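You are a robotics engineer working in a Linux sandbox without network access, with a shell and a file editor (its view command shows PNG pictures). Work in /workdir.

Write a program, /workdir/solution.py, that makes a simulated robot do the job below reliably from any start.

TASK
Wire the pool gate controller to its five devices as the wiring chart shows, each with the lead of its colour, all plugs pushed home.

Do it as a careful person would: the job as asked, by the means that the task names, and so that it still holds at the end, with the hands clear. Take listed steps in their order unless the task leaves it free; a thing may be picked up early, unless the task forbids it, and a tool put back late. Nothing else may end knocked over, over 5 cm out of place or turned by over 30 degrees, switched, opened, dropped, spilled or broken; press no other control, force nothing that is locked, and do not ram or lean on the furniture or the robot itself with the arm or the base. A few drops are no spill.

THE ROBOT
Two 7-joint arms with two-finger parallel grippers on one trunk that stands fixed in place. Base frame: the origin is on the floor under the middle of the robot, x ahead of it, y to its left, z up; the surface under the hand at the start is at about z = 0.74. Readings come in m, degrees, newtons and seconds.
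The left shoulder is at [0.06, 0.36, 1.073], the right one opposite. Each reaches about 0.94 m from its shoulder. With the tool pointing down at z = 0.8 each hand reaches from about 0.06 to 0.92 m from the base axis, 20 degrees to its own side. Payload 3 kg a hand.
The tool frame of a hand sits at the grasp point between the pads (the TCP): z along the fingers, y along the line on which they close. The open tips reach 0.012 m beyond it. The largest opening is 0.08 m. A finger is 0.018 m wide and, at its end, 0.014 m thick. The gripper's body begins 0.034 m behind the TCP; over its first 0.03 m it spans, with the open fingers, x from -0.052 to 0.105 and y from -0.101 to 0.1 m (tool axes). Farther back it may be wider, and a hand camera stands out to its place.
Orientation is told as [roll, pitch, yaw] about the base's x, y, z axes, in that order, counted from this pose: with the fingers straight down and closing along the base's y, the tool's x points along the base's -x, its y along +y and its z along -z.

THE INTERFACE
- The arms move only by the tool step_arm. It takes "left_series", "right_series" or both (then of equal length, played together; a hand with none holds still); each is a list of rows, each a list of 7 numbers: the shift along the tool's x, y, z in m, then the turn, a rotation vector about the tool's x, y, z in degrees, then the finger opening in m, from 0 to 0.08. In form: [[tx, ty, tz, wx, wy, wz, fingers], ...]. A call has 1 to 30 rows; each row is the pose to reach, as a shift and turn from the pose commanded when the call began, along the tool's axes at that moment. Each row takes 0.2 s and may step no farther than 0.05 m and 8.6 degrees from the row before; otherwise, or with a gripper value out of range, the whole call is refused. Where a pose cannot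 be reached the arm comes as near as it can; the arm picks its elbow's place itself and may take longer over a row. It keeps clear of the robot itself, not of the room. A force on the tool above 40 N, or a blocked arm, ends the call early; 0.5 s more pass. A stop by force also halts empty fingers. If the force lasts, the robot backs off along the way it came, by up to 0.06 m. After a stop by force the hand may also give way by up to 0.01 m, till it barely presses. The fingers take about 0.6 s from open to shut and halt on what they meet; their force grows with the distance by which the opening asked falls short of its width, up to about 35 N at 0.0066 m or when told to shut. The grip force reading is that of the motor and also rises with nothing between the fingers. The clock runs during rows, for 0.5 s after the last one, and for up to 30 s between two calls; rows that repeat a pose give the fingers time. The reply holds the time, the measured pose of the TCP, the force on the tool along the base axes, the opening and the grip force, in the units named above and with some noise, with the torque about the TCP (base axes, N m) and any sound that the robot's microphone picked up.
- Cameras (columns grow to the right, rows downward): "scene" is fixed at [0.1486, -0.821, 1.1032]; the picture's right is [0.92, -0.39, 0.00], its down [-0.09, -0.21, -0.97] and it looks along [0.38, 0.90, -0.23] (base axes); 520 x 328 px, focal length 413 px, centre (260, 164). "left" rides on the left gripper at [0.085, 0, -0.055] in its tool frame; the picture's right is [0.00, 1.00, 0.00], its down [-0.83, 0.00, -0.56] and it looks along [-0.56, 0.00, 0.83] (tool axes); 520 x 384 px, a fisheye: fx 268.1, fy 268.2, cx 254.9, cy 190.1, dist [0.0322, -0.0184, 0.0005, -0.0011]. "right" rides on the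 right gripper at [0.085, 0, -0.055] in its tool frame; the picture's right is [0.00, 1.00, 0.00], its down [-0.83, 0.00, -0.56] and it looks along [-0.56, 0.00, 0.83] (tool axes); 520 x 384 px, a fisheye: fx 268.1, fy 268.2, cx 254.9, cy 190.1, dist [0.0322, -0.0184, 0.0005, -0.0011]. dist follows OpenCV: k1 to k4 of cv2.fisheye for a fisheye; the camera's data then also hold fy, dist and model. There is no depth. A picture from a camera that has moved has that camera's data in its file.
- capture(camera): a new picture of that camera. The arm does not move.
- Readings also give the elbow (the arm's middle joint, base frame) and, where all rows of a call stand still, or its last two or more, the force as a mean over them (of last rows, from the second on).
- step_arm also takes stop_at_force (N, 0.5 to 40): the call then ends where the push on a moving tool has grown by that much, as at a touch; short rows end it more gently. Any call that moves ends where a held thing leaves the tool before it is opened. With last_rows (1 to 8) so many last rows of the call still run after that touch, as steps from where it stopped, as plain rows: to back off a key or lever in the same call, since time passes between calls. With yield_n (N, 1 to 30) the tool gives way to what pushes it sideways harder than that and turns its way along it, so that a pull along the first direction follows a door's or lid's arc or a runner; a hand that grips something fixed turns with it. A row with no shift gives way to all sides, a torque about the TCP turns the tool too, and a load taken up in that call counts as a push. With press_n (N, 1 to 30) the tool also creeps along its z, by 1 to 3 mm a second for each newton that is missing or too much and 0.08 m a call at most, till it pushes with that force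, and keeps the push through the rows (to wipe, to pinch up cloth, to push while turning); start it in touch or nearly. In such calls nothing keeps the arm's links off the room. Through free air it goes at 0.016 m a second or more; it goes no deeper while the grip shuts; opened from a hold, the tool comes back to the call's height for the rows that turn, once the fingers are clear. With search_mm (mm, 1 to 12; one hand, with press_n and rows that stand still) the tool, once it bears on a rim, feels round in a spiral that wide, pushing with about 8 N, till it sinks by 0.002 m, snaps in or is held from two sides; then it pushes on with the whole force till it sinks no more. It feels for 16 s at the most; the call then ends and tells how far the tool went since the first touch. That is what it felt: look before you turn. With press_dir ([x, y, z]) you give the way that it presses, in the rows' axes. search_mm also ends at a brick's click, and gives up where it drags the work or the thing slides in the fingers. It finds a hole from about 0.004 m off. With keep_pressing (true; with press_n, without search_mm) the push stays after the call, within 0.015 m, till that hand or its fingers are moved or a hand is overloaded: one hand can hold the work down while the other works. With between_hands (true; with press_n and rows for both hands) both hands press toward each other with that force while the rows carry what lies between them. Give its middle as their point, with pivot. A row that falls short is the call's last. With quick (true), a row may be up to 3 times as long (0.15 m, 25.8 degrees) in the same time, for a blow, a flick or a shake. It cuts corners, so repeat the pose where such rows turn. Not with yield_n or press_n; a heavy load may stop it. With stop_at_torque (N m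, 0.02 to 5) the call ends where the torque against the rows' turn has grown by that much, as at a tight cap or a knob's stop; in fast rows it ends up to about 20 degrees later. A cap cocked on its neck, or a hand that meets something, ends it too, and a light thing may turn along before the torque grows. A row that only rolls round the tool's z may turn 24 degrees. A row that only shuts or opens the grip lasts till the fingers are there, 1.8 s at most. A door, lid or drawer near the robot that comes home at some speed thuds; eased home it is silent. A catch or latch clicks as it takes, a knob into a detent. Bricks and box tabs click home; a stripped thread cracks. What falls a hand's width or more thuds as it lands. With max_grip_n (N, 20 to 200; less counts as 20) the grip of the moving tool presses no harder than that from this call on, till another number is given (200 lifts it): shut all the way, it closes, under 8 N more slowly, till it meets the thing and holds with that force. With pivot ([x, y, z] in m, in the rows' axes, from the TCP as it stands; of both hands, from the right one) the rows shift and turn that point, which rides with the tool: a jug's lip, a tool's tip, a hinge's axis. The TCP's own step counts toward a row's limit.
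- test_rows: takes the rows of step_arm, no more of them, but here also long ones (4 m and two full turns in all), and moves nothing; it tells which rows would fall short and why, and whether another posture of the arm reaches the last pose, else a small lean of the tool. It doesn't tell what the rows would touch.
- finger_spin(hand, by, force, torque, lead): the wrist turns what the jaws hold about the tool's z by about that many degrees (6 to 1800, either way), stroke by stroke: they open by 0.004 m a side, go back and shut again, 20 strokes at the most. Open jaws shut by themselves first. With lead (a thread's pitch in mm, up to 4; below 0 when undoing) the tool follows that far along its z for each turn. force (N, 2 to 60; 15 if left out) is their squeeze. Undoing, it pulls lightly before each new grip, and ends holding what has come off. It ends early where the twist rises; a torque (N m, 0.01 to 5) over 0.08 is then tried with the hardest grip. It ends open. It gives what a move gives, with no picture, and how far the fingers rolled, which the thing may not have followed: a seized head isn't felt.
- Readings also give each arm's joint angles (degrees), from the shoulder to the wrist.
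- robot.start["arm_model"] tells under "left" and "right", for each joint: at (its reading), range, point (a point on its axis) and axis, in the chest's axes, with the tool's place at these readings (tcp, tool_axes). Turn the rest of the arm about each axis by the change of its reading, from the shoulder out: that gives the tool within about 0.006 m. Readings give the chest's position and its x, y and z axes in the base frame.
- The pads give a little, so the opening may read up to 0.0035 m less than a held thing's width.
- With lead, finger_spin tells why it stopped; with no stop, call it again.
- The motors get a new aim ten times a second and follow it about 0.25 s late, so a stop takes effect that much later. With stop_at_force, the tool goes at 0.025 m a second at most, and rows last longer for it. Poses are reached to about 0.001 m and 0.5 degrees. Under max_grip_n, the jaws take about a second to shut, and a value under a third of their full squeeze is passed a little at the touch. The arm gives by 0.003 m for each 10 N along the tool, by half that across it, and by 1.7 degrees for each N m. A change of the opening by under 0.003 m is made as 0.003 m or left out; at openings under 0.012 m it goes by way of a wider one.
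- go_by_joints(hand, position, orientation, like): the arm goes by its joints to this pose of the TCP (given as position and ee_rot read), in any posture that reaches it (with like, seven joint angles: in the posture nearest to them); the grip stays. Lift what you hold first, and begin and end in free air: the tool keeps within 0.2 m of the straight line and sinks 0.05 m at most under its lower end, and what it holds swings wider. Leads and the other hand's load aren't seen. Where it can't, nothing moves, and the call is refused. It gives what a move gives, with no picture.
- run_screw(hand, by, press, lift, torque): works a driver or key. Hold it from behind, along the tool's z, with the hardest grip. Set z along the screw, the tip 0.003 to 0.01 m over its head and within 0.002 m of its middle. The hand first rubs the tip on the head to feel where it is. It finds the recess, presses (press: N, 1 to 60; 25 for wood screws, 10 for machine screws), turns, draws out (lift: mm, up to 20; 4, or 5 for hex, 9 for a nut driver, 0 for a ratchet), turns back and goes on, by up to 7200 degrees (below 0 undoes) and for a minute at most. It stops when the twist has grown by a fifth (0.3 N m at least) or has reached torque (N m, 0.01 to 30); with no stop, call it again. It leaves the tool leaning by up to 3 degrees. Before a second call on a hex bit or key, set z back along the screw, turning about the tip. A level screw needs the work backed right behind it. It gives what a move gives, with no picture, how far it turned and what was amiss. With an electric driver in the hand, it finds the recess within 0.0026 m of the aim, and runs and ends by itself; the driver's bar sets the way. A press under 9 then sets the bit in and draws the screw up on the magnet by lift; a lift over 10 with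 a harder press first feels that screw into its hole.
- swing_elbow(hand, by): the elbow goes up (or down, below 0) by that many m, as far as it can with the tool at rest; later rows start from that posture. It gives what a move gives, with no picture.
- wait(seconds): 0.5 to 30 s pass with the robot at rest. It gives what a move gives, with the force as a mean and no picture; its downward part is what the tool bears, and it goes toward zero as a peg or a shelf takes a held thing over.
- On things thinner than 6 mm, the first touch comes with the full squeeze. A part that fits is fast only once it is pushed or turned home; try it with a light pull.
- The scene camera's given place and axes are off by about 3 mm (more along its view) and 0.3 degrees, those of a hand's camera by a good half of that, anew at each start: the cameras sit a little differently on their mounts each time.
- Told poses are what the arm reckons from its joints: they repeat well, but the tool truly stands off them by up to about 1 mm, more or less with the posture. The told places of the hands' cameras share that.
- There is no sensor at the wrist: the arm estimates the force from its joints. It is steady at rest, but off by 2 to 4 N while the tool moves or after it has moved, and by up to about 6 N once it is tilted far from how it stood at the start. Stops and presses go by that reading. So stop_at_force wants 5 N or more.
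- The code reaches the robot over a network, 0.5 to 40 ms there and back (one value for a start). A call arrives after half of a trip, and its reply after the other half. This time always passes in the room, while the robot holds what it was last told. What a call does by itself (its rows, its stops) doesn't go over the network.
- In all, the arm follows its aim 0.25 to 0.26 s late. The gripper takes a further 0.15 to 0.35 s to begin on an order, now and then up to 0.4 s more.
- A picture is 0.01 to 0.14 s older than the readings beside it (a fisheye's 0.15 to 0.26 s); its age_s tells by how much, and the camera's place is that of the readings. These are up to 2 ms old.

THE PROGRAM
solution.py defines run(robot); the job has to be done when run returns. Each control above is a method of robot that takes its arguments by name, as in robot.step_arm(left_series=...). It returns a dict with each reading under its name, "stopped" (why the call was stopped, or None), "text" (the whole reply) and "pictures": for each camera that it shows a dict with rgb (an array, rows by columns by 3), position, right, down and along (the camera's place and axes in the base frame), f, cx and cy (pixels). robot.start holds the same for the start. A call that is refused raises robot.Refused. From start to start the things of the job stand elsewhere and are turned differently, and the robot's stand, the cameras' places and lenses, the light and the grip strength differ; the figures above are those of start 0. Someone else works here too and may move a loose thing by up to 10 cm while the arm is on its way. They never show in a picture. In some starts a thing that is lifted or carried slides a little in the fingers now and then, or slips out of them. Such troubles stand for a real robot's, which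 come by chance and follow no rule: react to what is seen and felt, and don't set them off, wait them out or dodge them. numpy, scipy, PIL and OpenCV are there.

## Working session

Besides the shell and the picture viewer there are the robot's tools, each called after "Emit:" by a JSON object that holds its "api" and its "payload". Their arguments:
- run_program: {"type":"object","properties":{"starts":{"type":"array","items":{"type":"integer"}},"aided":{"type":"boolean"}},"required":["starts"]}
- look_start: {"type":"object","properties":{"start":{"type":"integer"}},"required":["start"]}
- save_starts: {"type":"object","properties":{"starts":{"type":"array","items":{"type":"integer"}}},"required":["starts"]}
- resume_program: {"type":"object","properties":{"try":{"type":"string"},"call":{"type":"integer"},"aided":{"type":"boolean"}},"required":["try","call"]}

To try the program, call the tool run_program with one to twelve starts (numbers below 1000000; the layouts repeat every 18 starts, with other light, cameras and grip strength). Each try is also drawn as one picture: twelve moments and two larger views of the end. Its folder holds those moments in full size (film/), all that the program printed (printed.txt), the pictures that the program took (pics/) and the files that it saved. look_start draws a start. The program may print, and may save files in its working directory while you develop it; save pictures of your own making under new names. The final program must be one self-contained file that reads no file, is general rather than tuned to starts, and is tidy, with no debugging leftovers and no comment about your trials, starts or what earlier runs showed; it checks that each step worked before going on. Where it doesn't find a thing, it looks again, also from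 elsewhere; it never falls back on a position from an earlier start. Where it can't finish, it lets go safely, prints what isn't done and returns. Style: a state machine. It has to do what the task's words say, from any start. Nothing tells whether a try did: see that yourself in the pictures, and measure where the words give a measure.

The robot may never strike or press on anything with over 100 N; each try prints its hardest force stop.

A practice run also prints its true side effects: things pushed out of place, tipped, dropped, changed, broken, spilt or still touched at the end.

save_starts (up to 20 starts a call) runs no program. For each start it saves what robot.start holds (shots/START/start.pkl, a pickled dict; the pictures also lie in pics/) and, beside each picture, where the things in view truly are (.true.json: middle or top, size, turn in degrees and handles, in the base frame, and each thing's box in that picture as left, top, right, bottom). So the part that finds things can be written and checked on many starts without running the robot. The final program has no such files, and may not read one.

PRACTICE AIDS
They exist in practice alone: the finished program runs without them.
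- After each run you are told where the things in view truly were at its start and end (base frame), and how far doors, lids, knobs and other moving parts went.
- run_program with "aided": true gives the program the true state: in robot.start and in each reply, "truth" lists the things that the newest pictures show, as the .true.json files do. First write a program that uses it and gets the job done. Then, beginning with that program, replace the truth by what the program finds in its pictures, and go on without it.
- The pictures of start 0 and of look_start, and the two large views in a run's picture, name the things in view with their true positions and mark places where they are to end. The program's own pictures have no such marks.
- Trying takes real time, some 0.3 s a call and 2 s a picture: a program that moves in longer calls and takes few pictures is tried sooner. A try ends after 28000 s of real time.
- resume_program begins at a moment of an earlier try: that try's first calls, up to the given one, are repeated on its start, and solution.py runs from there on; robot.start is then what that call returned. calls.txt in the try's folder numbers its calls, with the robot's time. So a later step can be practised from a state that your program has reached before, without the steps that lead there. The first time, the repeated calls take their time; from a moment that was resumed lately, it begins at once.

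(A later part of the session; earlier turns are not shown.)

Emit:
{"api": "run_program", "payload": {"starts": [56,58,59,60,61,62,64,66,67,68,69,81]}}

```text
start 56: the program ran to its end; ended at 1045 s after 631 calls; force stops 0; side effects: none; picture: runs/034_start56/film.png
truly, at the start (base frame, m): blue gate lead middle [0.681, 0.042, 0.743]; blue plug middle [0.679, 0.33, 0.747], turned 0.0 degrees; blue plug middle [0.682, -0.245, 0.747], turned -180.0 degrees; red gate lead middle [0.639, -0.074, 0.743]; red plug middle [0.63, 0.212, 0.747], turned 2.0 degrees; red plug middle [0.649, -0.36, 0.747], turned -178.0 degrees; green gate lead middle [0.491, -0.079, 0.743]; green plug middle [0.467, 0.208, 0.747], turned 5.0 degrees; green plug middle [0.516, -0.366, 0.747], turned -175.0 degrees; orange gate lead middle [0.579, -0.032, 0.743]; orange plug middle [0.586, 0.254, 0.747], turned -1.0 degrees; orange plug middle [0.572, -0.318, 0.747], turned 179.0 degrees; yellow gate lead middle [0.511, 0.088, 0.743]; yellow plug middle [0.528, 0.375, 0.747], turned -4.0 degrees; yellow plug middle [0.479, -0.197, 0.748], turned 169.0 degrees
truly, at the end (base frame, m): blue gate lead middle [0.566, 0.048, 0.759]; blue plug middle [0.692, 0.215, 0.79], turned -90.0 degrees; blue plug middle [0.692, -0.09, 0.789], turned -90.0 degrees; red gate lead middle [0.56, 0.187, 0.759]; red plug middle [0.69, 0.335, 0.79], turned -91.0 degrees; red plug middle [0.691, 0.045, 0.79], turned -90.0 degrees; green gate lead middle [0.587, -0.051, 0.759]; green plug middle [0.693, 0.09, 0.79], turned -90.0 degrees; green plug middle [0.693, -0.21, 0.79], turned -90.0 degrees; orange gate lead middle [0.56, -0.152, 0.758]; orange plug middle [0.691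, -0.045, 0.79], turned -90.0 degrees; orange plug middle [0.691, -0.295, 0.79], turned -90.0 degrees; yellow gate lead middle [0.6, -0.16, 0.772]; yellow plug middle [0.692, 0.0, 0.79], turned -90.0 degrees; yellow plug middle [0.693, -0.374, 0.79], turned -90.0 degrees
All ten plugs are home.
actions 16 calls 631 clock 1045.1

start 58: the program ran to its end; ended at 1098 s after 630 calls; force stops 1, the hardest at 40 N; side effects: none; picture: runs/034_start58/film.png
truly, at the start (base frame, m): blue gate lead middle [0.631, 0.15, 0.743]; blue plug middle [0.602, 0.436, 0.747], turned 6.0 degrees; blue plug middle [0.661, -0.136, 0.747], turned -174.0 degrees; red gate lead middle [0.607, -0.069, 0.744]; red plug middle [0.657, 0.21, 0.747], turned -3.0 degrees; red plug middle [0.538, -0.343, 0.747], turned 174.0 degrees; green gate lead middle [0.592, -0.11, 0.744]; green plug middle [0.571, 0.176, 0.747], turned 1.0 degrees; green plug middle [0.628, -0.396, 0.747], turned -174.0 degrees; orange gate lead middle [0.591, 0.021, 0.744]; orange plug middle [0.633, 0.302, 0.748], turned -8.0 degrees; orange plug middle [0.562, -0.26, 0.747], turned -175.0 degrees; yellow gate lead middle [0.509, 0.094, 0.743]; yellow plug middle [0.496, 0.381, 0.747], turned 3.0 degrees; yellow plug middle [0.521, -0.193, 0.747], turned -177.0 degrees
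truly, at the end (base frame, m): blue gate lead middle [0.577, 0.08, 0.76]; blue plug middle [0.692, 0.215, 0.79], turned -90.0 degrees; blue plug middle [0.692, -0.09, 0.79], turned -90.0 degrees; red gate lead middle [0.567, 0.201, 0.758]; red plug middle [0.691, 0.335, 0.79], turned -90.0 degrees; red plug middle [0.691, 0.045, 0.79], turned -90.0 degrees; green gate lead middle [0.581, -0.035, 0.759]; green plug middle [0.693, 0.09, 0.79], turned -90.0 degrees; green plug middle [0.693, -0.21, 0.79], turned -90.0 degrees; orange gate lead middle [0.595, -0.103, 0.761]; orange plug middle [0.69, -0.044, 0.79], turned -93.0 degrees; orange plug middle [0.69, -0.293, 0.79], turned -94.0 degrees; yellow gate lead middle [0.577, -0.189, 0.759]; yellow plug middle [0.692, 0.0, 0.79], turned -90.0 degrees; yellow plug middle [0.693, -0.375, 0.79], turned -90.0 degrees
All ten plugs are home.
actions 17 calls 630 clock 1098.3

start 59: the program ran to its end; ended at 935 s after 573 calls; force stops 0; side effects: none; picture: runs/034_start59/film.png
truly, at the start (base frame, m): blue gate lead middle [0.458, 0.105, 0.743]; blue plug middle [0.456, 0.393, 0.747], turned 0.0 degrees; blue plug middle [0.46, -0.182, 0.747], turned -180.0 degrees; red gate lead middle [0.547, -0.028, 0.743]; red plug middle [0.572, 0.256, 0.747], turned -6.0 degrees; red plug middle [0.511, -0.31, 0.747], turned 174.0 degrees; green gate lead middle [0.397, -0.022, 0.744]; green plug middle [0.411, 0.263, 0.749], turned -8.0 degrees; green plug middle [0.397, -0.31, 0.747], turned 179.0 degrees; orange gate lead middle [0.534, 0.12, 0.743]; orange plug middle [0.516, 0.405, 0.747], turned 3.0 degrees; orange plug middle [0.559, -0.165, 0.748], turned -177.0 degrees; yellow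 gate lead middle [0.401, 0.115, 0.743]; yellow plug middle [0.38, 0.401, 0.747], turned 5.0 degrees; yellow plug middle [0.422, -0.171, 0.747], turned -174.0 degrees
truly, at the end (base frame, m): blue gate lead middle [0.463, 0.115, 0.759]; blue plug middle [0.592, 0.265, 0.79], turned -90.0 degrees; blue plug middle [0.593, -0.04, 0.79], turned -90.0 degrees; red gate lead middle [0.461, 0.246, 0.759]; red plug middle [0.591, 0.385, 0.79], turned -90.0 degrees; red plug middle [0.591, 0.095, 0.79], turned -90.0 degrees; green gate lead middle [0.522, -0.029, 0.783]; green plug middle [0.593, 0.14, 0.79], turned 47.0 degrees; green plug middle [0.593, -0.16, 0.79], turned -90.0 degrees; orange gate lead middle [0.455, -0.111, 0.759]; orange plug middle [0.591, 0.005, 0.79], turned -90.0 degrees; orange plug middle [0.59, -0.245, 0.79], turned -90.0 degrees; yellow gate lead middle [0.522, -0.102, 0.765]; yellow plug middle [0.592, 0.05, 0.79], turned -90.0 degrees; yellow plug middle [0.592, -0.325, 0.79], turned -90.0 degrees
All ten plugs are home.
actions 16 calls 573 clock 934.6

start 60: the program ran to its end; ended at 1549 s after 938 calls; force stops 0; side effects: none; picture: runs/034_start60/film.png
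truly, at the start (base frame, m): blue gate lead middle [0.55, 0.268, 0.746]; blue plug middle [0.577, 0.552, 0.747], turned 33.0 degrees; blue plug middle [0.566, -0.018, 0.747], turned -177.0 degrees; red gate lead middle [0.605, 0.161, 0.743]; red plug middle [0.602, 0.444, 0.747], turned 5.0 degrees; red plug middle [0.583, -0.119, 0.747], turned -179.0 degrees; green gate lead middle [0.425, 0.219, 0.743]; green plug middle [0.437, 0.507, 0.747], turned -2.0 degrees; green plug middle [0.414, -0.069, 0.747], turned 178.0 degrees; orange gate lead middle [0.56, 0.187, 0.745]; orange plug middle [0.472, 0.336, 0.747], turned 100.0 degrees; orange plug middle [0.638, -0.021, 0.748], turned -136.0 degrees; yellow gate lead middle [0.52, 0.152, 0.744]; yellow plug middle [0.584, 0.427, 0.747], turned -11.0 degrees; yellow plug middle [0.475, -0.127, 0.747], turned 173.0 degrees
truly, at the end (base frame, m): blue gate lead middle [0.535, 0.199, 0.759]; blue plug middle [0.642, 0.365, 0.79], turned -90.0 degrees; blue plug middle [0.642, 0.06, 0.79], turned -88.0 degrees; red gate lead middle [0.516, 0.356, 0.757]; red plug middle [0.64, 0.486, 0.79], turned -91.0 degrees; red plug middle [0.641, 0.195, 0.79], turned -90.0 degrees; green gate lead middle [0.578, 0.111, 0.764]; green plug middle [0.643, 0.24, 0.79], turned 115.0 degrees; green plug middle [0.643, -0.06, 0.79], turned -90.0 degrees; orange gate lead middle [0.552, 0.042, 0.76]; orange plug middle [0.64, 0.106, 0.79], turned -147.0 degrees; orange plug middle [0.641, -0.145, 0.79], turned -90.0 degrees; yellow gate lead middle [0.558, -0.004, 0.758]; yellow plug middle [0.642, 0.15, 0.79], turned -90.0 degrees; yellow plug middle [0.643, -0.224, 0.79], turned -90.0 degrees
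grasp: the lead did not come up
carry: the plug did not come along
lay: the lead did not come along
All ten plugs are home.
actions 31 calls 938 clock 1549.1

start 61: the program ran to its end; ended at 1279 s after 766 calls; force stops 0; side effects: none; picture: runs/034_start61/film.png
truly, at the start (base frame, m): blue gate lead middle [0.599, 0.211, 0.743]; blue plug middle [0.64, 0.496, 0.747], turned -12.0 degrees; blue plug middle [0.559, -0.074, 0.747], turned 169.0 degrees; red gate lead middle [0.643, 0.105, 0.743]; red plug middle [0.636, 0.391, 0.747], turned 2.0 degrees; red plug middle [0.651, -0.18, 0.747], turned -178.0 degrees; green gate lead middle [0.497, 0.068, 0.743]; green plug middle [0.471, 0.354, 0.747], turned 5.0 degrees; green plug middle [0.524, -0.219, 0.747], turned -175.0 degrees; orange gate lead middle [0.575, 0.133, 0.743]; orange plug middle [0.584, 0.418, 0.747], turned -2.0 degrees; orange plug middle [0.566, -0.153, 0.747], turned 175.0 degrees; yellow gate lead middle [0.547, 0.269, 0.743]; yellow plug middle [0.579, 0.555, 0.747], turned -6.0 degrees; yellow plug middle [0.515, -0.016, 0.747], turned 174.0 degrees
truly, at the end (base frame, m): blue gate lead middle [0.571, 0.225, 0.759]; blue plug middle [0.692, 0.365, 0.79], turned -91.0 degrees; blue plug middle [0.692, 0.06, 0.791], turned -90.0 degrees; red gate lead middle [0.564, 0.351, 0.757]; red plug middle [0.69, 0.485, 0.789], turned -91.0 degrees; red plug middle [0.691, 0.195, 0.79], turned -90.0 degrees; green gate lead middle [0.569, 0.062, 0.762]; green plug middle [0.693, 0.24, 0.79], turned -90.0 degrees; green plug middle [0.693, -0.06, 0.79], turned -90.0 degrees; orange gate lead middle [0.587, 0.022, 0.763]; orange plug middle [0.691,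 0.105, 0.79], turned -91.0 degrees; orange plug middle [0.691, -0.145, 0.79], turned 86.0 degrees; yellow gate lead middle [0.606, -0.026, 0.76]; yellow plug middle [0.692, 0.15, 0.79], turned -89.0 degrees; yellow plug middle [0.692, -0.225, 0.79], turned -90.0 degrees
take: the plug is not where it seemed to be
grasp: the jaws closed on more than the lead
All ten plugs are home.
actions 24 calls 765 clock 1278.7

start 62: the program ran to its end; ended at 2073 s after 1224 calls; force stops 1, the hardest at 40 N; side effects: none; picture: runs/034_start62/film.png
truly, at the start (base frame, m): blue gate lead middle [0.556, 0.0, 0.743]; blue plug middle [0.556, 0.288, 0.747], turned 0.0 degrees; blue plug middle [0.556, -0.287, 0.747], turned -180.0 degrees; red gate lead middle [0.637, -0.174, 0.743]; red plug middle [0.658, 0.111, 0.747], turned 0.0 degrees; red plug middle [0.616, -0.459, 0.747], turned 176.0 degrees; green gate lead middle [0.48, -0.044, 0.743]; green plug middle [0.485, 0.244, 0.747], turned -1.0 degrees; green plug middle [0.476, -0.332, 0.747], turned 179.0 degrees; orange gate lead middle [0.623, 0.034, 0.743]; orange plug middle [0.598, 0.319, 0.747], turned 5.0 degrees; orange plug middle [0.652, -0.25, 0.748], turned -171.0 degrees; yellow gate lead middle [0.647, 0.103, 0.744]; yellow plug middle [0.633, 0.389, 0.747], turned 1.0 degrees; yellow plug middle [0.611, -0.163, 0.747], turned 140.0 degrees
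truly, at the end (base frame, m): blue gate lead middle [0.597, 0.007, 0.772]; blue plug middle [0.692, 0.165, 0.79], turned -89.0 degrees; blue plug middle [0.692, -0.14, 0.79], turned -89.0 degrees; red gate lead middle [0.624, 0.118, 0.79]; red plug middle [0.69, -0.005, 0.791], turned -90.0 degrees; red plug middle [0.69, 0.285, 0.79], turned 9.0 degrees; green gate lead middle [0.584, -0.069, 0.757]; green plug middle [0.692, 0.04, 0.79], turned -90.0 degrees; green plug middle [0.693, -0.26, 0.79], turned -90.0 degrees; orange gate lead middle [0.588, -0.168, 0.756]; orange plug middle [0.691, -0.095, 0.79], turned -91.0 degrees; orange plug middle [0.691, -0.345, 0.79], turned -91.0 degrees; yellow gate lead middle [0.606, -0.197, 0.763]; yellow plug middle [0.692, -0.05, 0.79], turned -91.0 degrees; yellow plug middle [0.692, -0.424, 0.79], turned -92.0 degrees
grasp: the jaws closed on nothing
lay: the lead did not come along
lay: the lead did not come along
lay: the lead did not come along
grasp: the jaws closed on more than the lead
All ten plugs are home.
actions 48 calls 1223 clock 2072.8

start 64: the program ran to its end; ended at 895 s after 536 calls; force stops 0; side effects: none; picture: runs/034_start64/film.png
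truly, at the start (base frame, m): blue gate lead middle [0.503, 0.146, 0.743]; blue plug middle [0.503, 0.433, 0.747], turned 0.0 degrees; blue plug middle [0.481, -0.14, 0.747], turned 169.0 degrees; red gate lead middle [0.55, 0.036, 0.743]; red plug middle [0.581, 0.319, 0.747], turned -3.0 degrees; red plug middle [0.507, -0.245, 0.747], turned 173.0 degrees; green gate lead middle [0.429, 0.007, 0.743]; green plug middle [0.434, 0.295, 0.747], turned -1.0 degrees; green plug middle [0.427, -0.281, 0.747], turned 179.0 degrees; orange gate lead middle [0.544, 0.171, 0.744]; orange plug middle [0.55, 0.453, 0.747], turned 1.0 degrees; orange plug middle [0.565, -0.108, 0.748], turned -173.0 degrees; yellow gate lead middle [0.448, 0.123, 0.743]; yellow plug middle [0.44, 0.411, 0.747], turned 2.0 degrees; yellow plug middle [0.456, -0.164, 0.747], turned -178.0 degrees
truly, at the end (base frame, m): blue gate lead middle [0.514, 0.127, 0.761]; blue plug middle [0.642, 0.265, 0.79], turned -90.0 degrees; blue plug middle [0.643, -0.04, 0.79], turned -90.0 degrees; red gate lead middle [0.51, 0.233, 0.761]; red plug middle [0.641, 0.095, 0.79], turned -90.0 degrees; green gate lead middle [0.514, -0.016, 0.76]; green plug middle [0.643, 0.14, 0.79], turned -90.0 degrees; green plug middle [0.643, -0.16, 0.79], turned -90.0 degrees; orange gate lead middle [0.517, -0.08, 0.764]; orange plug middle [0.641, 0.005, 0.79], turned -91.0 degrees; orange plug middle [0.641, -0.245, 0.79], turned -91.0 degrees; yellow gate lead middle [0.526, -0.139, 0.762]; yellow plug middle [0.643, 0.05, 0.79], turned -90.0 degrees; yellow plug middle [0.642, -0.325, 0.79], turned -90.0 degrees
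All ten plugs are home.
actions 14 calls 536 clock 895.4

start 66: the program ran to its end; ended at 1061 s after 633 calls; force stops 0; side effects: none; picture: runs/034_start66/film.png
truly, at the start (base frame, m): blue gate lead middle [0.507, 0.017, 0.743]; blue plug middle [0.507, 0.304, 0.747], turned 0.0 degrees; blue plug middle [0.507, -0.271, 0.747], turned -180.0 degrees; red gate lead middle [0.612, -0.01, 0.743]; red plug middle [0.593, 0.275, 0.747], turned 0.0 degrees; red plug middle [0.632, -0.295, 0.747], turned -176.0 degrees; green gate lead middle [0.466, -0.066, 0.744]; green plug middle [0.446, 0.219, 0.747], turned 4.0 degrees; green plug middle [0.475, -0.353, 0.747], turned -178.0 degrees; orange gate lead middle [0.586, -0.13, 0.743]; orange plug middle [0.632, 0.15, 0.748], turned -23.0 degrees; orange plug middle [0.57, -0.415, 0.747], turned 177.0 degrees; yellow gate lead middle [0.476, 0.088, 0.744]; yellow plug middle [0.483, 0.375, 0.747], turned -2.0 degrees; yellow plug middle [0.447, -0.192, 0.748], turned 160.0 degrees
truly, at the end (base frame, m): blue gate lead middle [0.513, 0.022, 0.758]; blue plug middle [0.642, 0.165, 0.79], turned -90.0 degrees; blue plug middle [0.643, -0.139, 0.79], turned -90.0 degrees; red gate lead middle [0.549, 0.094, 0.76]; red plug middle [0.641, 0.285, 0.79], turned -90.0 degrees; red plug middle [0.641, -0.005, 0.79], turned -89.0 degrees; green gate lead middle [0.526, -0.114, 0.76]; green plug middle [0.643, 0.04, 0.79], turned -90.0 degrees; green plug middle [0.643, -0.26, 0.79], turned -90.0 degrees; orange gate lead middle [0.529, -0.176, 0.762]; orange plug middle [0.64, -0.095, 0.789], turned -90.0 degrees; orange plug middle [0.641, -0.345, 0.79], turned -90.0 degrees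; yellow gate lead middle [0.53, -0.223, 0.763]; yellow plug middle [0.643, -0.05, 0.79], turned -90.0 degrees; yellow plug middle [0.643, -0.425, 0.79], turned -90.0 degrees
carry: the plug did not come along
All ten plugs are home.
actions 20 calls 633 clock 1061.4

start 67: the program ran to its end; ended at 1214 s after 713 calls; force stops 0; side effects: none; picture: runs/034_start67/film.png
truly, at the start (base frame, m): blue gate lead middle [0.649, 0.065, 0.743]; blue plug middle [0.634, 0.351, 0.747], turned 4.0 degrees; blue plug middle [0.664, -0.221, 0.747], turned -177.0 degrees; red gate lead middle [0.666, -0.021, 0.744]; red plug middle [0.625, 0.261, 0.748], turned 12.0 degrees; red plug middle [0.692, -0.304, 0.747], turned -176.0 degrees; green gate lead middle [0.467, -0.093, 0.743]; green plug middle [0.472, 0.195, 0.747], turned -1.0 degrees; green plug middle [0.464, -0.381, 0.747], turned 179.0 degrees; orange gate lead middle [0.595, -0.093, 0.743]; orange plug middle [0.655, 0.186, 0.748], turned -16.0 degrees; orange plug middle [0.538, -0.373, 0.747], turned 168.0 degrees; yellow gate lead middle [0.501, 0.055, 0.743]; yellow plug middle [0.471, 0.341, 0.747], turned 6.0 degrees; yellow plug middle [0.531, -0.231, 0.747], turned -174.0 degrees
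truly, at the end (base frame, m): blue gate lead middle [0.59, 0.042, 0.767]; blue plug middle [0.692, 0.214, 0.79], turned -87.0 degrees; blue plug middle [0.692, -0.09, 0.79], turned -90.0 degrees; red gate lead middle [0.565, 0.191, 0.758]; red plug middle [0.69, 0.335, 0.791], turned -90.0 degrees; red plug middle [0.691, 0.045, 0.79], turned -89.0 degrees; green gate lead middle [0.58, -0.051, 0.757]; green plug middle [0.693, 0.09, 0.79], turned -90.0 degrees; green plug middle [0.693, -0.21, 0.79], turned -90.0 degrees; orange gate lead middle [0.589, -0.117, 0.764]; orange plug middle [0.691, -0.045, 0.79], turned -91.0 degrees; orange plug middle [0.691, -0.294, 0.79], turned -91.0 degrees; yellow gate lead middle [0.594, -0.149, 0.765]; yellow plug middle [0.692, 0.0, 0.79], turned -91.0 degrees; yellow plug middle [0.692, -0.373, 0.79], turned -95.0 degrees
grasp: a finger came down on something
All ten plugs are home.
actions 22 calls 713 clock 1213.6

start 68: the program ran to its end; ended at 1120 s after 673 calls; force stops 0; side effects: none; picture: runs/034_start68/film.png
truly, at the start (base frame, m): blue gate lead middle [0.554, 0.143, 0.743]; blue plug middle [0.53, 0.428, 0.747], turned 1.0 degrees; blue plug middle [0.584, -0.143, 0.747], turned -175.0 degrees; red gate lead middle [0.522, -0.069, 0.743]; red plug middle [0.567, 0.208, 0.747], turned -22.0 degrees; red plug middle [0.503, -0.352, 0.747], turned 175.0 degrees; green gate lead middle [0.382, -0.081, 0.743]; green plug middle [0.37, 0.207, 0.747], turned 3.0 degrees; green plug middle [0.396, -0.369, 0.747], turned -177.0 degrees; orange gate lead middle [0.541, 0.032, 0.745]; orange plug middle [0.568, 0.311, 0.747], turned -12.0 degrees; orange plug middle [0.496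, -0.247, 0.747], turned 172.0 degrees; yellow gate lead middle [0.398, 0.019, 0.743]; yellow plug middle [0.388, 0.307, 0.747], turned 2.0 degrees; yellow plug middle [0.407, -0.268, 0.747], turned -178.0 degrees
truly, at the end (base frame, m): blue gate lead middle [0.478, 0.071, 0.768]; blue plug middle [0.592, 0.215, 0.79], turned -90.0 degrees; blue plug middle [0.592, -0.09, 0.79], turned 90.0 degrees; red gate lead middle [0.465, 0.203, 0.76]; red plug middle [0.591, 0.335, 0.79], turned -90.0 degrees; red plug middle [0.591, 0.045, 0.79], turned -90.0 degrees; green gate lead middle [0.466, -0.068, 0.761]; green plug middle [0.593, 0.09, 0.79], turned -90.0 degrees; green plug middle [0.593, -0.21, 0.79], turned -90.0 degrees; orange gate lead middle [0.485, -0.111, 0.762]; orange plug middle [0.591, -0.045, 0.79], turned -91.0 degrees; orange plug middle [0.591, -0.294, 0.79], turned -92.0 degrees; yellow gate lead middle [0.476, -0.188, 0.761]; yellow plug middle [0.593, 0.0, 0.79], turned -90.0 degrees; yellow plug middle [0.592, -0.375, 0.79], turned -90.0 degrees
grasp: a finger came down on something
All ten plugs are home.
actions 20 calls 673 clock 1120.2

start 69: the program ran to its end; ended at 1637 s after 966 calls; force stops 0; side effects: none; picture: runs/034_start69/film.png
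truly, at the start (base frame, m): blue gate lead middle [0.598, 0.113, 0.743]; blue plug middle [0.638, 0.397, 0.748], turned -17.0 degrees; blue plug middle [0.575, -0.174, 0.747], turned 175.0 degrees; red gate lead middle [0.682, 0.084, 0.743]; red plug middle [0.713, 0.368, 0.747], turned -6.0 degrees; red plug middle [0.651, -0.2, 0.747], turned 174.0 degrees; green gate lead middle [0.536, 0.128, 0.743]; green plug middle [0.547, 0.416, 0.747], turned -2.0 degrees; green plug middle [0.527, -0.16, 0.747], turned 178.0 degrees; orange gate lead middle [0.617, 0.22, 0.743]; orange plug middle [0.61, 0.505, 0.747], turned -1.0 degrees; orange plug middle [0.625, -0.066, 0.747], turned -179.0 degrees; yellow gate lead middle [0.654, 0.283, 0.743]; yellow plug middle [0.65, 0.571, 0.747], turned 1.0 degrees; yellow plug middle [0.657, -0.004, 0.747], turned -179.0 degrees
truly, at the end (base frame, m): blue gate lead middle [0.622, 0.193, 0.757]; blue plug middle [0.742, 0.365, 0.79], turned -90.0 degrees; blue plug middle [0.742, 0.06, 0.79], turned -90.0 degrees; red gate lead middle [0.669, 0.268, 0.78]; red plug middle [0.74, 0.484, 0.79], turned -88.0 degrees; red plug middle [0.74, 0.195, 0.789], turned -1.0 degrees; green gate lead middle [0.615, 0.095, 0.755]; green plug middle [0.743, 0.24, 0.79], turned -90.0 degrees; green plug middle [0.743, -0.06, 0.79], turned -90.0 degrees; orange gate lead middle [0.654, 0.049, 0.765]; orange plug middle [0.741, 0.105, 0.79], turned -91.0 degrees; orange plug middle [0.74, -0.144, 0.79], turned -93.0 degrees; yellow gate lead middle [0.659, 0.003, 0.772]; yellow plug middle [0.742, 0.151, 0.79], turned -93.0 degrees; yellow plug middle [0.742, -0.225, 0.791], turned -90.0 degrees
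lay: no free spot for the plug
lay: the lead did not come along
lay: the lead did not come along
grasp: the jaws closed on more than the lead
All ten plugs are home.
actions 31 calls 966 clock 1637.2

start 81: the program ran to its end; ended at 1865 s after 1157 calls; force stops 1, the hardest at 45 N; side effects: none; picture: runs/034_start81/film.png
truly, at the start (base frame, m): blue gate lead middle [0.609, 0.024, 0.744]; blue plug middle [0.586, 0.31, 0.747], turned -5.0 degrees; blue plug middle [0.639, -0.262, 0.747], turned -175.0 degrees; red gate lead middle [0.68, -0.074, 0.743]; red plug middle [0.646, 0.209, 0.748], turned 18.0 degrees; red plug middle [0.684, -0.36, 0.747], turned 179.0 degrees; green gate lead middle [0.529, -0.025, 0.743]; green plug middle [0.531, 0.263, 0.747], turned 0.0 degrees; green plug middle [0.527, -0.313, 0.747], turned 180.0 degrees; orange gate lead middle [0.688, 0.213, 0.743]; orange plug middle [0.735, 0.495, 0.747], turned -10.0 degrees; orange plug middle [0.668, -0.07, 0.747], turned -177.0 degrees; yellow gate lead middle [0.596, 0.11, 0.743]; yellow plug middle [0.616, 0.397, 0.747], turned -3.0 degrees; yellow plug middle [0.574, -0.176, 0.747], turned 176.0 degrees
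truly, at the end (base frame, m): blue gate lead middle [0.638, 0.074, 0.759]; blue plug middle [0.742, 0.265, 0.79], turned -90.0 degrees; blue plug middle [0.742, -0.039, 0.789], turned -90.0 degrees; red gate lead middle [0.616, 0.24, 0.758]; red plug middle [0.741, 0.095, 0.79], turned -90.0 degrees; green gate lead middle [0.631, -0.003, 0.762]; green plug middle [0.743, 0.14, 0.79], turned -90.0 degrees; green plug middle [0.743, -0.16, 0.79], turned -90.0 degrees; orange gate lead middle [0.625, -0.08, 0.763]; orange plug middle [0.74, 0.006, 0.79], turned -91.0 degrees; orange plug middle [0.741, -0.245, 0.79], turned -90.0 degrees; yellow gate lead middle [0.645, -0.104, 0.765]; yellow plug middle [0.742, 0.05, 0.79], turned -91.0 degrees; yellow plug middle [0.743, -0.324, 0.79], turned -90.0 degrees
grasp: the jaws closed on nothing
grasp: the jaws closed on more than the lead
grasp: the jaws closed on nothing
take: the plug is not where it seemed to be
grasp: the jaws closed on more than the lead
All ten plugs are home.
actions 38 calls 1157 clock 1865.4
```

View /workdir/runs/034_start81/film.png

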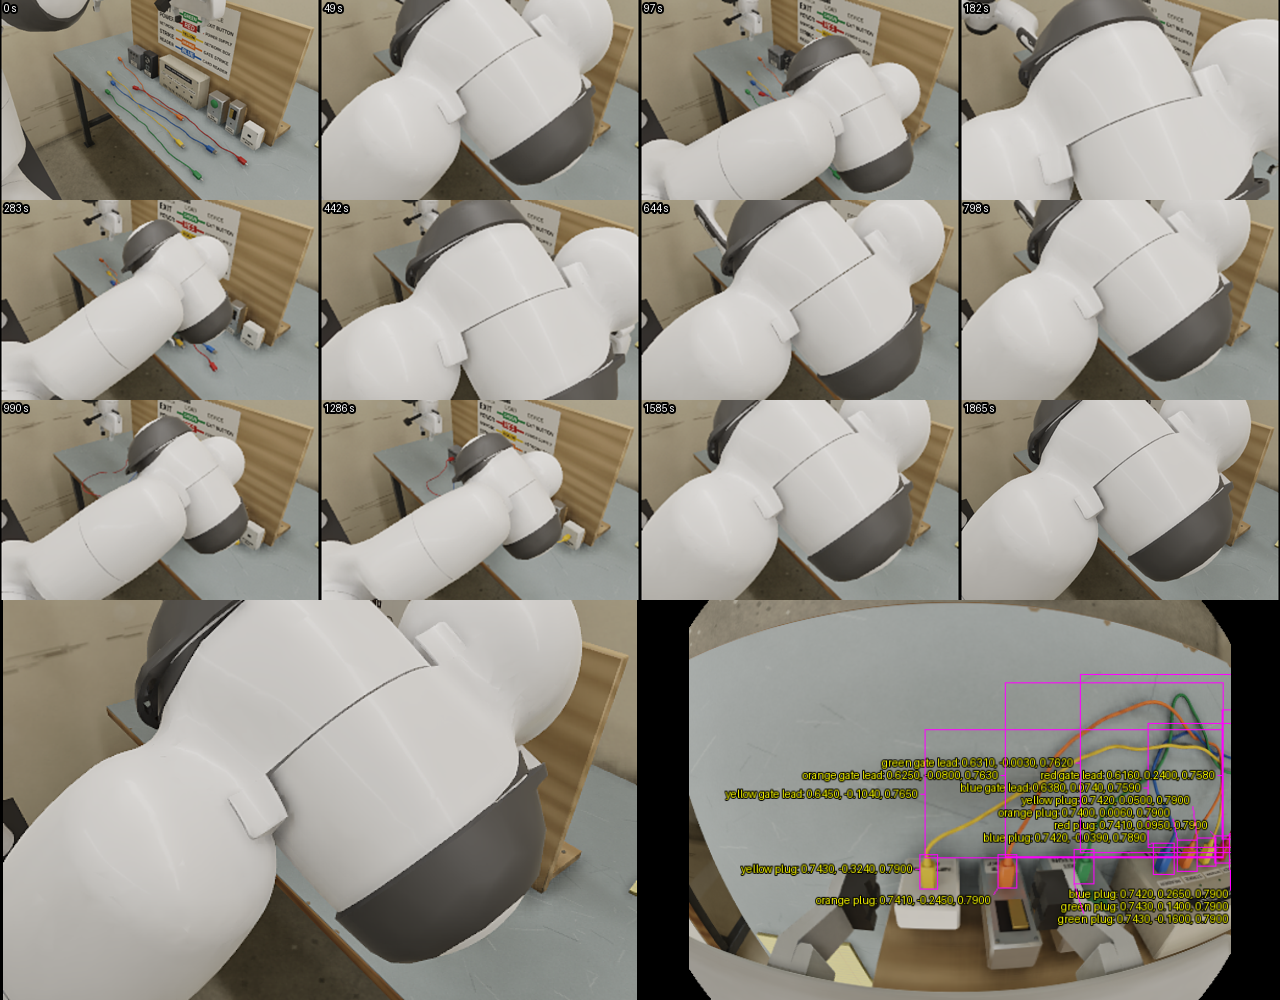

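```bash
cd /workdir; cat st.py; python st.py 034_start62 | cut -c1-260
```

```text
import sys,re
L=open(f'runs/{sys.argv[1]}/story.txt').read().split('\n'); out=[]
for l in L:
    if not l.strip(): continue
    n,_,r=l.partition(' '); r=r.strip()
    if r.startswith('#'):
        r=re.sub(r' (l35|g1|g2|o28|o23|reach8)(?= )','',r).replace('plug in','IN'); out.append(n+r)
    elif not out: out.append(l)
    elif r.startswith('took'): w=float(r.split()[-1])*1000; out[-1]+='' if 13.5<w<15 or 1.5<w<3.5 else f' w{w:.0f}'
    elif r.startswith('gap'): out[-1]+=' g'+r.split()[-1]
    elif r.startswith('release') : out[-1]+=' ='+r.split()[-1]
    elif r.startswith('reseat') : out[-1]+=' R'
    elif r.startswith('aim'): out[-1]+=f" |{n}"+(re.sub(r"\s+"," ",r).replace("[ ","[").replace(" push","").replace("aim","") if ("None" in r or "push" not in r or max(abs(float(x)) for x in re.findall(r"-?[\d.]+",r))>3.5) else "")
    elif r.startswith('push'): out[-1]+=' |'+re.sub(r'\s+',' ',r).replace('[ ','[').replace('push ','P')
    else: out[-1]+=f' |{n} '+re.sub(r'\s+',' ',r)
a,b=(int(x) for x in sys.argv[2:4]) if len(sys.argv)>3 else (0,99)
out=[re.sub(r' \|P\[[^]]*\] ?S? ?\|\d+ ease 2 S',' S',x) for x in out]; out=[re.sub(r' y(-?\d+) hy\1 ',r' y\1 ',x).replace(' release','').replace('power supply','psu').replace('card reader','card').replace('network box','net').replace('gate strike','gate').replace('exit button','exit').replace('grasp a finger came down on something','finger').replace('the plug ','') for x in out]; out=[re.sub(r' (red|blue|green|orange|yellow)->',r' \1>',x) for x in out]
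print('\n'.join(x[:420] for x in out[a:b]))
43#0 move l yellow>NETWORK at[-72, 437] y91 reach-4 hy91 l15 c0.4 |53 laid [-141. 424.] 100
68#1 move r red>POWER at[-89, -410] y-94 reach-4 hy86 c0.7 |78 laid [-154. -384.] 100
93#2 move r yellow>net at[-91, -125] y-124 reach-4 hy48 o26 c1.0 |104 laid [-201. -84.] 80
120#3 move l red>psu at[-46, 157] y91 reach155 hy26 l42 o29 c2.0 |127 ! grasp the jaws closed on nothing
140#4 rake right
159#5 move r red>psu at[-13, 159] y79 reach191 hy32 c2.0 |171 drew [-215. -193.]
187#6 IN r orange>gate at[-87, -191] y-44 g6 c0.4 |201 S g0.2 =1
222#7 IN l orange>STRIKE at[-98, 212] y78 hy70 g6 o32 c0.6 |236 [4.4 -1.2 -3.5] S g0.6 =2
261#8 IN l blue>card at[-149, 336] y90 c0.0 |275 S g0.5 =3
296#9 IN r green>exit at[-229, -280] y-91 c0.0 |310 S g0.6 =4
331#10 IN l green>EXIT at[-221, 264] y92 c0.0 |345 S g0.2 =5
365#11 IN r blue>READER at[-148, -228] y-90 hy-74 g6 o35 c0.6 |379 S g0.3 =6
399#12 move r red>psu at[-69, -22] y-180 reach-4 hy0 c1.3 |405 replan 5.1
405#13 move r red>psu at[-66, -22] y-176 reach47 hy19 o14 c0.4 |418 SNAG |418 ! lay the lead did not come along
434#14 move r red>psu at[-86, 58] y46 reach179 hy48 o14 c1.7 |446 drew [-195. -206.]
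462#15 move r red>psu at[-137, -55] y89 reach155 hy36 o18 c1.8 |474 drew [-215. -293.]
490#16 move r red>POWER at[-74, -224] y-52 hy-36 l15 g6 o29 c1.1 |494 replan 2.5
494#17 move r red>POWER at[-75, -223] y-54 reach47 hy-74 o18 c2.5 |507 SNAG |507 ! lay the lead did not come along
523#18 move r red>POWER at[-58, -203] y-33 reach47 hy-28 l42 o14 c1.8 |535 SNAG |535 ! lay the lead did not come along
553#19 move r red>POWER at[-50, -180] y-5 reach143 hy-70 o14 c3.6 |560 ! grasp the jaws closed on more than the lead
573#20 move r yellow>net at[-212, -122] y-117 reach47 hy-140 o18 c0.5 |583 laid [-163. -154.] -80
597#21 IN r yellow>net at[-153, -201] y-75 g6 c0.4 |611 |P[-6.1 -0. 0.8] |618 ease 5 S g0.4 =7
635#22 IN l yellow>NETWORK at[-140, 140] y77 hy61 g6 o35 c0.8 |639 replan None
639#23 move l yellow>NETWORK at[-139, 139] y82 hy-98 g6 c2.0 |651 laid [-171. 52.] -100
666#24 move r red>POWER at[-48, -180] y-15 reach155 hy-83 o14 c3.6 w4 |679 SNAG |679 drew [-171. -86.]
693#25 IN l yellow>NETWORK at[-157, 58] y69 g6 c0.4 |708 S g0.3 =8
728#26 move r red>POWER at[-48, -169] y-14 reach119 hy-62 l42 o14 c3.5 |738 laid [-189. 7.] 40
753#27 move l red>POWER at[-145, -100] y-96 hy76 g6 o32 c1.1 |766 laid [-178. 40.] 180
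780#28 IN l red>psu at[-164, 29] y22 hy30 o32 c0.2 |793 stretched |796 S g0.6 =9
818#29 move l red>POWER at[-126, 54] y-128 reach-4 hy-112 g6 o35 c1.6 |822 replan 5.2
822#30 move l red>POWER at[-127, 53] y-130 reach167 hy23 c4.5 |828 replan None
839#31 move l red>POWER at[-126, 53] y-127 reach-4 hy-111 g6 o35 c1.6 |843 replan 9.2
843#32 move r red>POWER at[-127, 53] y-129 reach59 hy-77 l42 c4.6 |858 laid [-173. 110.] -100
872#33 move l red>POWER at[-117, 49] y-106 hy90 l15 g6 o35 c2.1 |877 replan 4.4
877#34 move l red>POWER at[-119, 43] y-138 reach59 hy-51 c3.0 w1 |889 laid [-180. 98.] -80 |889 POP in lay g0.5 gNone g0.4 g0.3 g3.5 g1.9 g2.7 g0.8 g0.4 |932 inspect survey 5
944#35 RESEAT exit g2.9 R |957 ease 5 g0.7 =6
974#36 RESEAT STRIKE g3.4 R |987 ease 5 g0.0 =7
1003#37 RESEAT READER g1.7 R |1016 ease 5 g0.6 =8
1032#38 move l blue>card at[-36, 188] y54 reach155 hy37 o18 c2.9 |1043 drew [-215. -78.]
1057#39 IN l blue>card at[-118, 50] y40 g6 c0.4 |1071 [1.7 -1.1 -0.5] turn_over |1089 S g0.4 =9
1110#40 move l red>POWER at[-81, 248] y136 reach191 hy-6 o18 c6.9 |1121 drew [-135. 79.]
1135#41 move l red>POWER at[-69, 201] y109 reach83 hy24 l42 o18 c2.7 w1 |1145 laid [-214. 122.] -80
1161#42 IN l red>POWER at[-137, 162] y60 g6 o22 c0.4 |1175 S g0.5 =10 g0.9 g0.6 g0.6 g0.3 g0.5 g0.3 g0.5 g0.6 g0.5 g0.5 |1219 inspect finish 10
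```

```bash
cd /workdir; python st.py 034_start81 | cut -c1-230; echo; python st.py 034_start69 | cut -c1-200;  echo; python st.py 034_start64 | tail -1
```

```text
41#0 move l red>psu at[-109, 158] y109 l15 c0.2 |51 laid [-184. 152.] 100
64#1 move r red>POWER at[-70, -389] y-90 reach71 hy-35 c0.8 |74 laid [-165. -322.] -80
88#2 move l orange>STRIKE at[-20, 444] y79 reach-4 hy-93 o32 c0.9 |98 laid [-109. 464.] -100
112#3 move l orange>gate at[-96, -111] y-89 reach167 hy-69 o18 c1.8 w1 |124 drew [-195. 115.]
138#4 IN r green>exit at[-228, -362] y-91 c0.0 |152 S g0.7 =1
173#5 IN r yellow>net at[-180, -226] y-94 c0.0 |187 S g0.4 =2
209#6 IN l blue>card at[-168, 258] y90 c0.0 |223 S g0.3 =3
243#7 move r blue>READER at[-115, -296] y-80 reach-4 hy-80 g6 c1.2 |247 replan 4.4
247#8 IN r orange>gate at[-135, -56] y-87 g6 c0.4 |256 ! grasp the jaws closed on nothing
289#9 move r blue>READER at[-115, -286] y-79 reach59 hy-71 o14 c2.4 |299 laid [-190. -142.] -100
313#10 IN r blue>READER at[-170, -210] y-70 g6 c0.4 |320 ! grasp the jaws closed on more than the lead
333#11 IN l yellow>NETWORK at[-177, 111] y87 g6 c1.0 |347 [9.4 0.4 -2.8] |P[-6.9 -1.1 0. ] |352 ease 3 S g0.8 =4
367#12 move r orange>gate at[-130, -68] y-80 reach-4 hy-88 g6 o32 c1.4 |377 laid [-186. -84.] -100
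391#13 move l green>EXIT at[-225, 206] y69 reach47 hy62 o14 c0.4 |401 laid [-163. 174.] 80
414#14 IN l green>EXIT at[-155, 217] y76 c0.0 |428 S g0.0 =5
447#15 IN r orange>gate at[-180, -84] y-109 g6 c1.0 |461 |P[-4. -1.6 -3.8] search |466 ease 2 S g1.5 =6
483#16 IN l orange>STRIKE at[-139, 199] y82 g6 c0.3 |497 S g0.0 =7
522#17 IN l red>psu at[-212, 199] y107 c0.0 |536 stretched |536 POP in stretch |539 S g0.3 =8 g0.4 g0.3 g0.3 g1.0 g0.3 g0.6 g1.2 gNone |583 inspect survey 7
596#18 move r yellow>net at[-26, -346] y-27 reach131 hy-42 o18 c3.7 |606 drew [-215. -159.]
620#19 move r yellow>net at[-121, -249] y11 reach59 hy-39 o14 c0.4 |630 laid [-190. -262.] -100
644#20 IN r yellow>net at[-165, -318] y-20 c0.0 |658 |P[-5. -1. -0.5] search |663 ease 2 S g0.6 =8
681#21 IN l red>POWER at[-199, 128] y-57 c0.0 |696 S g0.1 =9
715#22 IN r blue>READER at[-94, -228] y-33 g6 c1.0 |729 [-1.1 -0.3 5.3] |P[-9.7 -1.1 -7. ] search |736 |P[-9.4 -0.5 -6.2] search |744 ease 5 gNone =9
767#23 IN r blue>READER at[-56, -168] y-25 hy-17 g6 o32 c0.6 |781 |P[-8.4 -1.9 4.3] search |789 ease 5 gNone =9
812#24 IN r blue>READER at[-60, -169] y13 g6 c0.4 |827 |P[-9.5 1. 0.5] |834 ease 5 gNone =9
857#25 move r blue>READER at[-55, -166] y37 reach47 hy10 o18 c4.5 |868 laid [-171. -152.] -80
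882#26 IN r blue>READER at[-177, -183] y-69 g6 c0.4 |889 ! grasp the jaws closed on nothing
902#27 move r blue>READER at[-176, -182] y99 g6 c0.9 |906 ! take is not where it seemed to be
938#28 IN r blue>READER at[-174, -196] y-72 g6 c1.4 doubt blue |942 replan 5.6
942#29 move r blue>READER at[-176, -199] y-66 reach-4 hy-82 g6 o35 c2.6 |950 ! grasp the jaws closed on more than the lead
963#30 IN r blue>READER at[-178, -203] y-34 g6 c2.3 |977 [0.9 -0.4 1.4] turn_over |995 [1.6 -0.3 -6.7] |P[-6. -0.3 0.8] |1000 ease 3 S g0.8 =10 g0.6 g0.5 g0.3 g0.2 g1.1 g0.6 g0.8 g1.0 g6.0 g0.6 |1045 inspect survey 9
1058#31 RESEAT gate g5.7 R |1071 ease 5 g1.2 =9
1088#32 RESEAT gate g1.1 R |1101 ease 5 back_off |1102 POP in back_off |1105 S g0.6 =10 g0.5 g0.5 g0.4 g0.2 g0.9 g0.4 g0.7 g1.1 g0.6 g0.4 |1154 inspect finish 10

41#0 move r yellow>net at[-98, -153] y-89 reach59 hy-59 c0.7 |51 laid [-175. -82.] -100
65#1 move r red>POWER at[-103, -347] y-104 hy60 o35 c0.9 |76 laid [-199. -192.] 80
91#2 move r red>POWER at[-218, -203] y-110 g6 c0.4 |101 laid [-201. -232.] -80
115#3 rake left
133#4 move l red>psu at[-82, 227] y107 reach47 hy-38 c1.3 |142 ! lay no free spot for the plug
157#5 IN r green>exit at[-228, -307] y-92 c0.0 |171 S g0.2 =1
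192#6 IN l green>EXIT at[-208, 250] y89 c0.0 |206 S g0.3 =2
225#7 IN r orange>gate at[-130, -216] y-88 hy-80 g6 o32 c0.4 |239 S g0.3 =3
261#8 move l blue>card at[-131, 246] y82 reach-4 hy66 g6 o35 c1.0 |271 laid [-216. 244.] 100
284#9 IN l orange>STRIKE at[-166, 211] y100 o22 c0.1 |298 S g-0.5 =4
322#10 IN l blue>card at[-217, 241] y106 c0.0 |336 S g0.4 =5
356#11 IN r blue>READER at[-173, -285] y-95 c0.0 |370 S g-0.1 =6
391#12 move r red>POWER at[-225, -224] y-124 c0.0 |401 laid [-171. -232.] -80
415#13 IN r yellow>net at[-183, -146] y-107 g6 c0.4 |429 S g0.1 =7
451#14 IN l yellow>NETWORK at[-131, 124] y81 hy65 g6 o35 c0.8 |465 [-0.2 -1.2 -4.6] S g1.1 =8
484#15 IN l red>psu at[-228, 123] y128 c0.1 |499 stretched |502 S g0.3 =9
522#16 move r red>POWER at[-150, -40] y-116 reach-4 hy-124 l15 g6 o32 c1.6 |536 SNAG |536 ! lay the lead did not come along
551#17 move r red>POWER at[-153, -45] y-97 hy-81 g6 o35 c1.4 |567 SNAG |567 ! lay the lead did not come along |571 POP in recover g0.4 g0.4 g0.6 g1.2 g-0.4 g-0.1 g0.3 g3.9 gNone |613 inspect survey 7
626#18 RESEAT gate g3.9 R |639 ease 5 g0.4 =8
657#19 IN r yellow>net at[-85, -381] y-12 c0.0 |671 S g0.3 =9
693#20 IN l red>POWER at[-141, -73] y-52 c0.0 |708 |P[-11.2 5.3 1.7] search |715 |P[-11.7 6. 1. ] search |723 laid [-219. 47.] -60
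738#21 IN l red>POWER at[-238, 27] y-177 hy175 o32 c0.2 |742 replan None
742#22 move l red>POWER at[-232, 26] y-154 c0.5 |754 laid [-214. 32.] 100
767#23 IN l red>POWER at[-223, 45] y132 c0.0 |781 [-2.1 -1.2 8.8] |P[-9. -1.7 6.1] search |788 |P[-9.5 6.9 -1.9] search |796 laid [-219. 67.] -60
811#24 IN l red>POWER at[-203, 25] y-76 hy-68 g6 o32 c0.6 |819 ! grasp the jaws closed on more than the lead
832#25 IN l red>POWER at[-203, 24] y-71 hy-55 g6 o35 c1.3 |847 [7. -1.4 0.7] |P[-4.3 -0.9 -4.7] search |856 ease 6 S g1.1 =10 g0.4 g0.6 g0.5 g1.1 g1.3 g-0.5 g-0.1 g0.3 g0.5 g1.4 |895 inspect survey 9
908#26 RESEAT net g1.1 R |920 ease 5 g0.3 =10 g0.3 g0.7 g0.5 g1.0 g1.3 g-0.7 g0.1 g-0.0 g0.6 g0.3 |963 inspect finish 10

469#13 IN r blue>READER at[-164, -61] y-78 g6 c0.4 |484 S g0.6 =10 g0.2 g0.3 g0.0 g-0.2 g0.0 g0.4 g0.5 g0.6 g0.4 g0.1 |532 inspect finish 10
```

```bash
cd /workdir; python st.py 034_start60 | cut -c1-200; ls shots | tr '\n' ' '; ls runs | grep -i "start8$"; cat sv.py
```

```text
44#0 move l yellow>NETWORK at[-71, 275] y81 reach47 hy58 l42 o18 c0.5 |54 laid [-132. 254.] 100
67#1 move l blue>card at[-81, 394] y71 reach59 hy61 o14 c0.4 |77 laid [-163. 354.] 80
92#2 move r orange>gate at[-16, -172] y-45 reach47 hy-25 l42 o18 c0.5 |102 laid [-148. -154.] -80
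116#3 move r red>POWER at[-71, -269] y-87 reach59 hy-37 c0.7 |126 laid [-205. -102.] -100
140#4 rake left
158#5 move l orange>STRIKE at[-228, 209] y-160 c0.0 |168 laid [-199. 212.] 100
182#6 move l red>psu at[-20, 323] y69 reach71 hy24 c0.8 |193 laid [-150. 282.] 80
207#7 IN r green>exit at[-241, -217] y-92 c0.0 |221 |P[-3.8 -1.8 0.1] search |226 ease 2 S g0.1 =1
243#8 IN r yellow>net at[-188, -258] y-88 c0.0 |257 S g-0.1 =2
279#9 move r blue>READER at[-147, -227] y-128 reach-4 hy-128 g6 c0.6 |287 SNAG d pose is now the measured one |287 ! grasp the lead did not come up
300#10 move r blue>READER at[-138, -240] y-118 l15 g6 c0.6 |310 laid [-154. -172.] -100
324#11 IN r orange>gate at[-187, -244] y-135 c0.0 |338 S g-0.1 =3
359#12 IN l green>EXIT at[-256, 263] y104 c0.0 |373 S g0.3 =4
394#13 IN l blue>card at[-164, 287] y86 c0.0 |408 S g0.6 =5
430#14 IN l orange>STRIKE at[-228, 147] y131 c0.0 |438 SNAG d pose is now the measured one |438 ! carry did not come along
450#15 IN r blue>READER at[-166, -264] y-100 c0.0 |464 |P[-5.6 -2.7 1.3] search |472 ease 5 g6.5 =5
488#16 RESEAT READER g6.1 R |497 ease 2 S g0.0 =6
513#17 IN l yellow>NETWORK at[-139, 128] y98 hy114 g6 o35 c1.4 |517 replan None
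517#18 move l yellow>NETWORK at[-139, 127] y97 reach-4 hy97 l15 g6 c1.3 |528 laid [-186. 4.] 100
542#19 IN l orange>STRIKE at[-233, 136] y115 c0.0 |556 |P[-4. -0. -1.] |562 ease 4 S g0.5 =7
582#20 IN l yellow>NETWORK at[-180, 57] y102 c0.0 |597 |P[-9.3 -0.8 -0. ] |604 ease 5 gNone =7
625#21 IN l yellow>NETWORK at[-72, 70] y29 g6 c0.4 w16 |637 SNAG |637 ! lay the lead did not come along |642 POP in recover g0.7 gNone g0.7 g0.0 g-0.0 g0.0 g0.1 |676 inspect survey 6
689#22 IN l yellow>NETWORK at[-108, 70] y27 c0.0 |703 None withdraw |708 laid [-199. -8.] 100
722#23 move l green>EXIT at[-28, 102] y-6 reach107 hy74 o14 c1.4 |733 drew [-215. 25.]
747#24 IN l green>EXIT at[-110, 78] y3 c0.0 |762 S g0.4 =7
783#25 IN l yellow>NETWORK at[-216, 20] y91 c0.0 |799 [0.8 0.6 0.2] turn_over |818 |P[-6.5 -0.5 -0.4] |823 ease 3 S g1.2 =8
839#26 IN l red>psu at[-144, 326] y113 g6 c0.2 |852 stretched |855 S g1.0 =9
877#27 IN l red>POWER at[-125, 130] y-54 c0.0 |892 S g0.6 =10 g0.9 g0.5 g0.3 g0.5 g0.8 g0.4 g0.1 g0.2 g0.1 g0.0 |935 inspect finish 10
0 1 10 11 12 13 14 15 16 17 18 19 2 20 21 22 23 24 25 26 27 28 29 3 30 31 32 33 34 35 4 44 5 6 62 7 8 9 003_start8
from ld import *
# sv.py RUN CALL [n]: the last n pictures before a call
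r='runs/'+sys.argv[1]; n=int(sys.argv[3]) if len(sys.argv)>3 else 3
fs=[f for f in sorted(glob.glob(r+'/[0-9]*.pkl'),key=lambda f:int(os.path.basename(f)[:-4])) if int(os.path.basename(f)[:-4])<=int(sys.argv[2])][-n:]
V=[load(f) for f in fs]
mont([label(bgr(v.rgb),v.name) for v in V],'v/a.png',min(n,3),float(sys.argv[4]) if len(sys.argv)>4 else 1)
```

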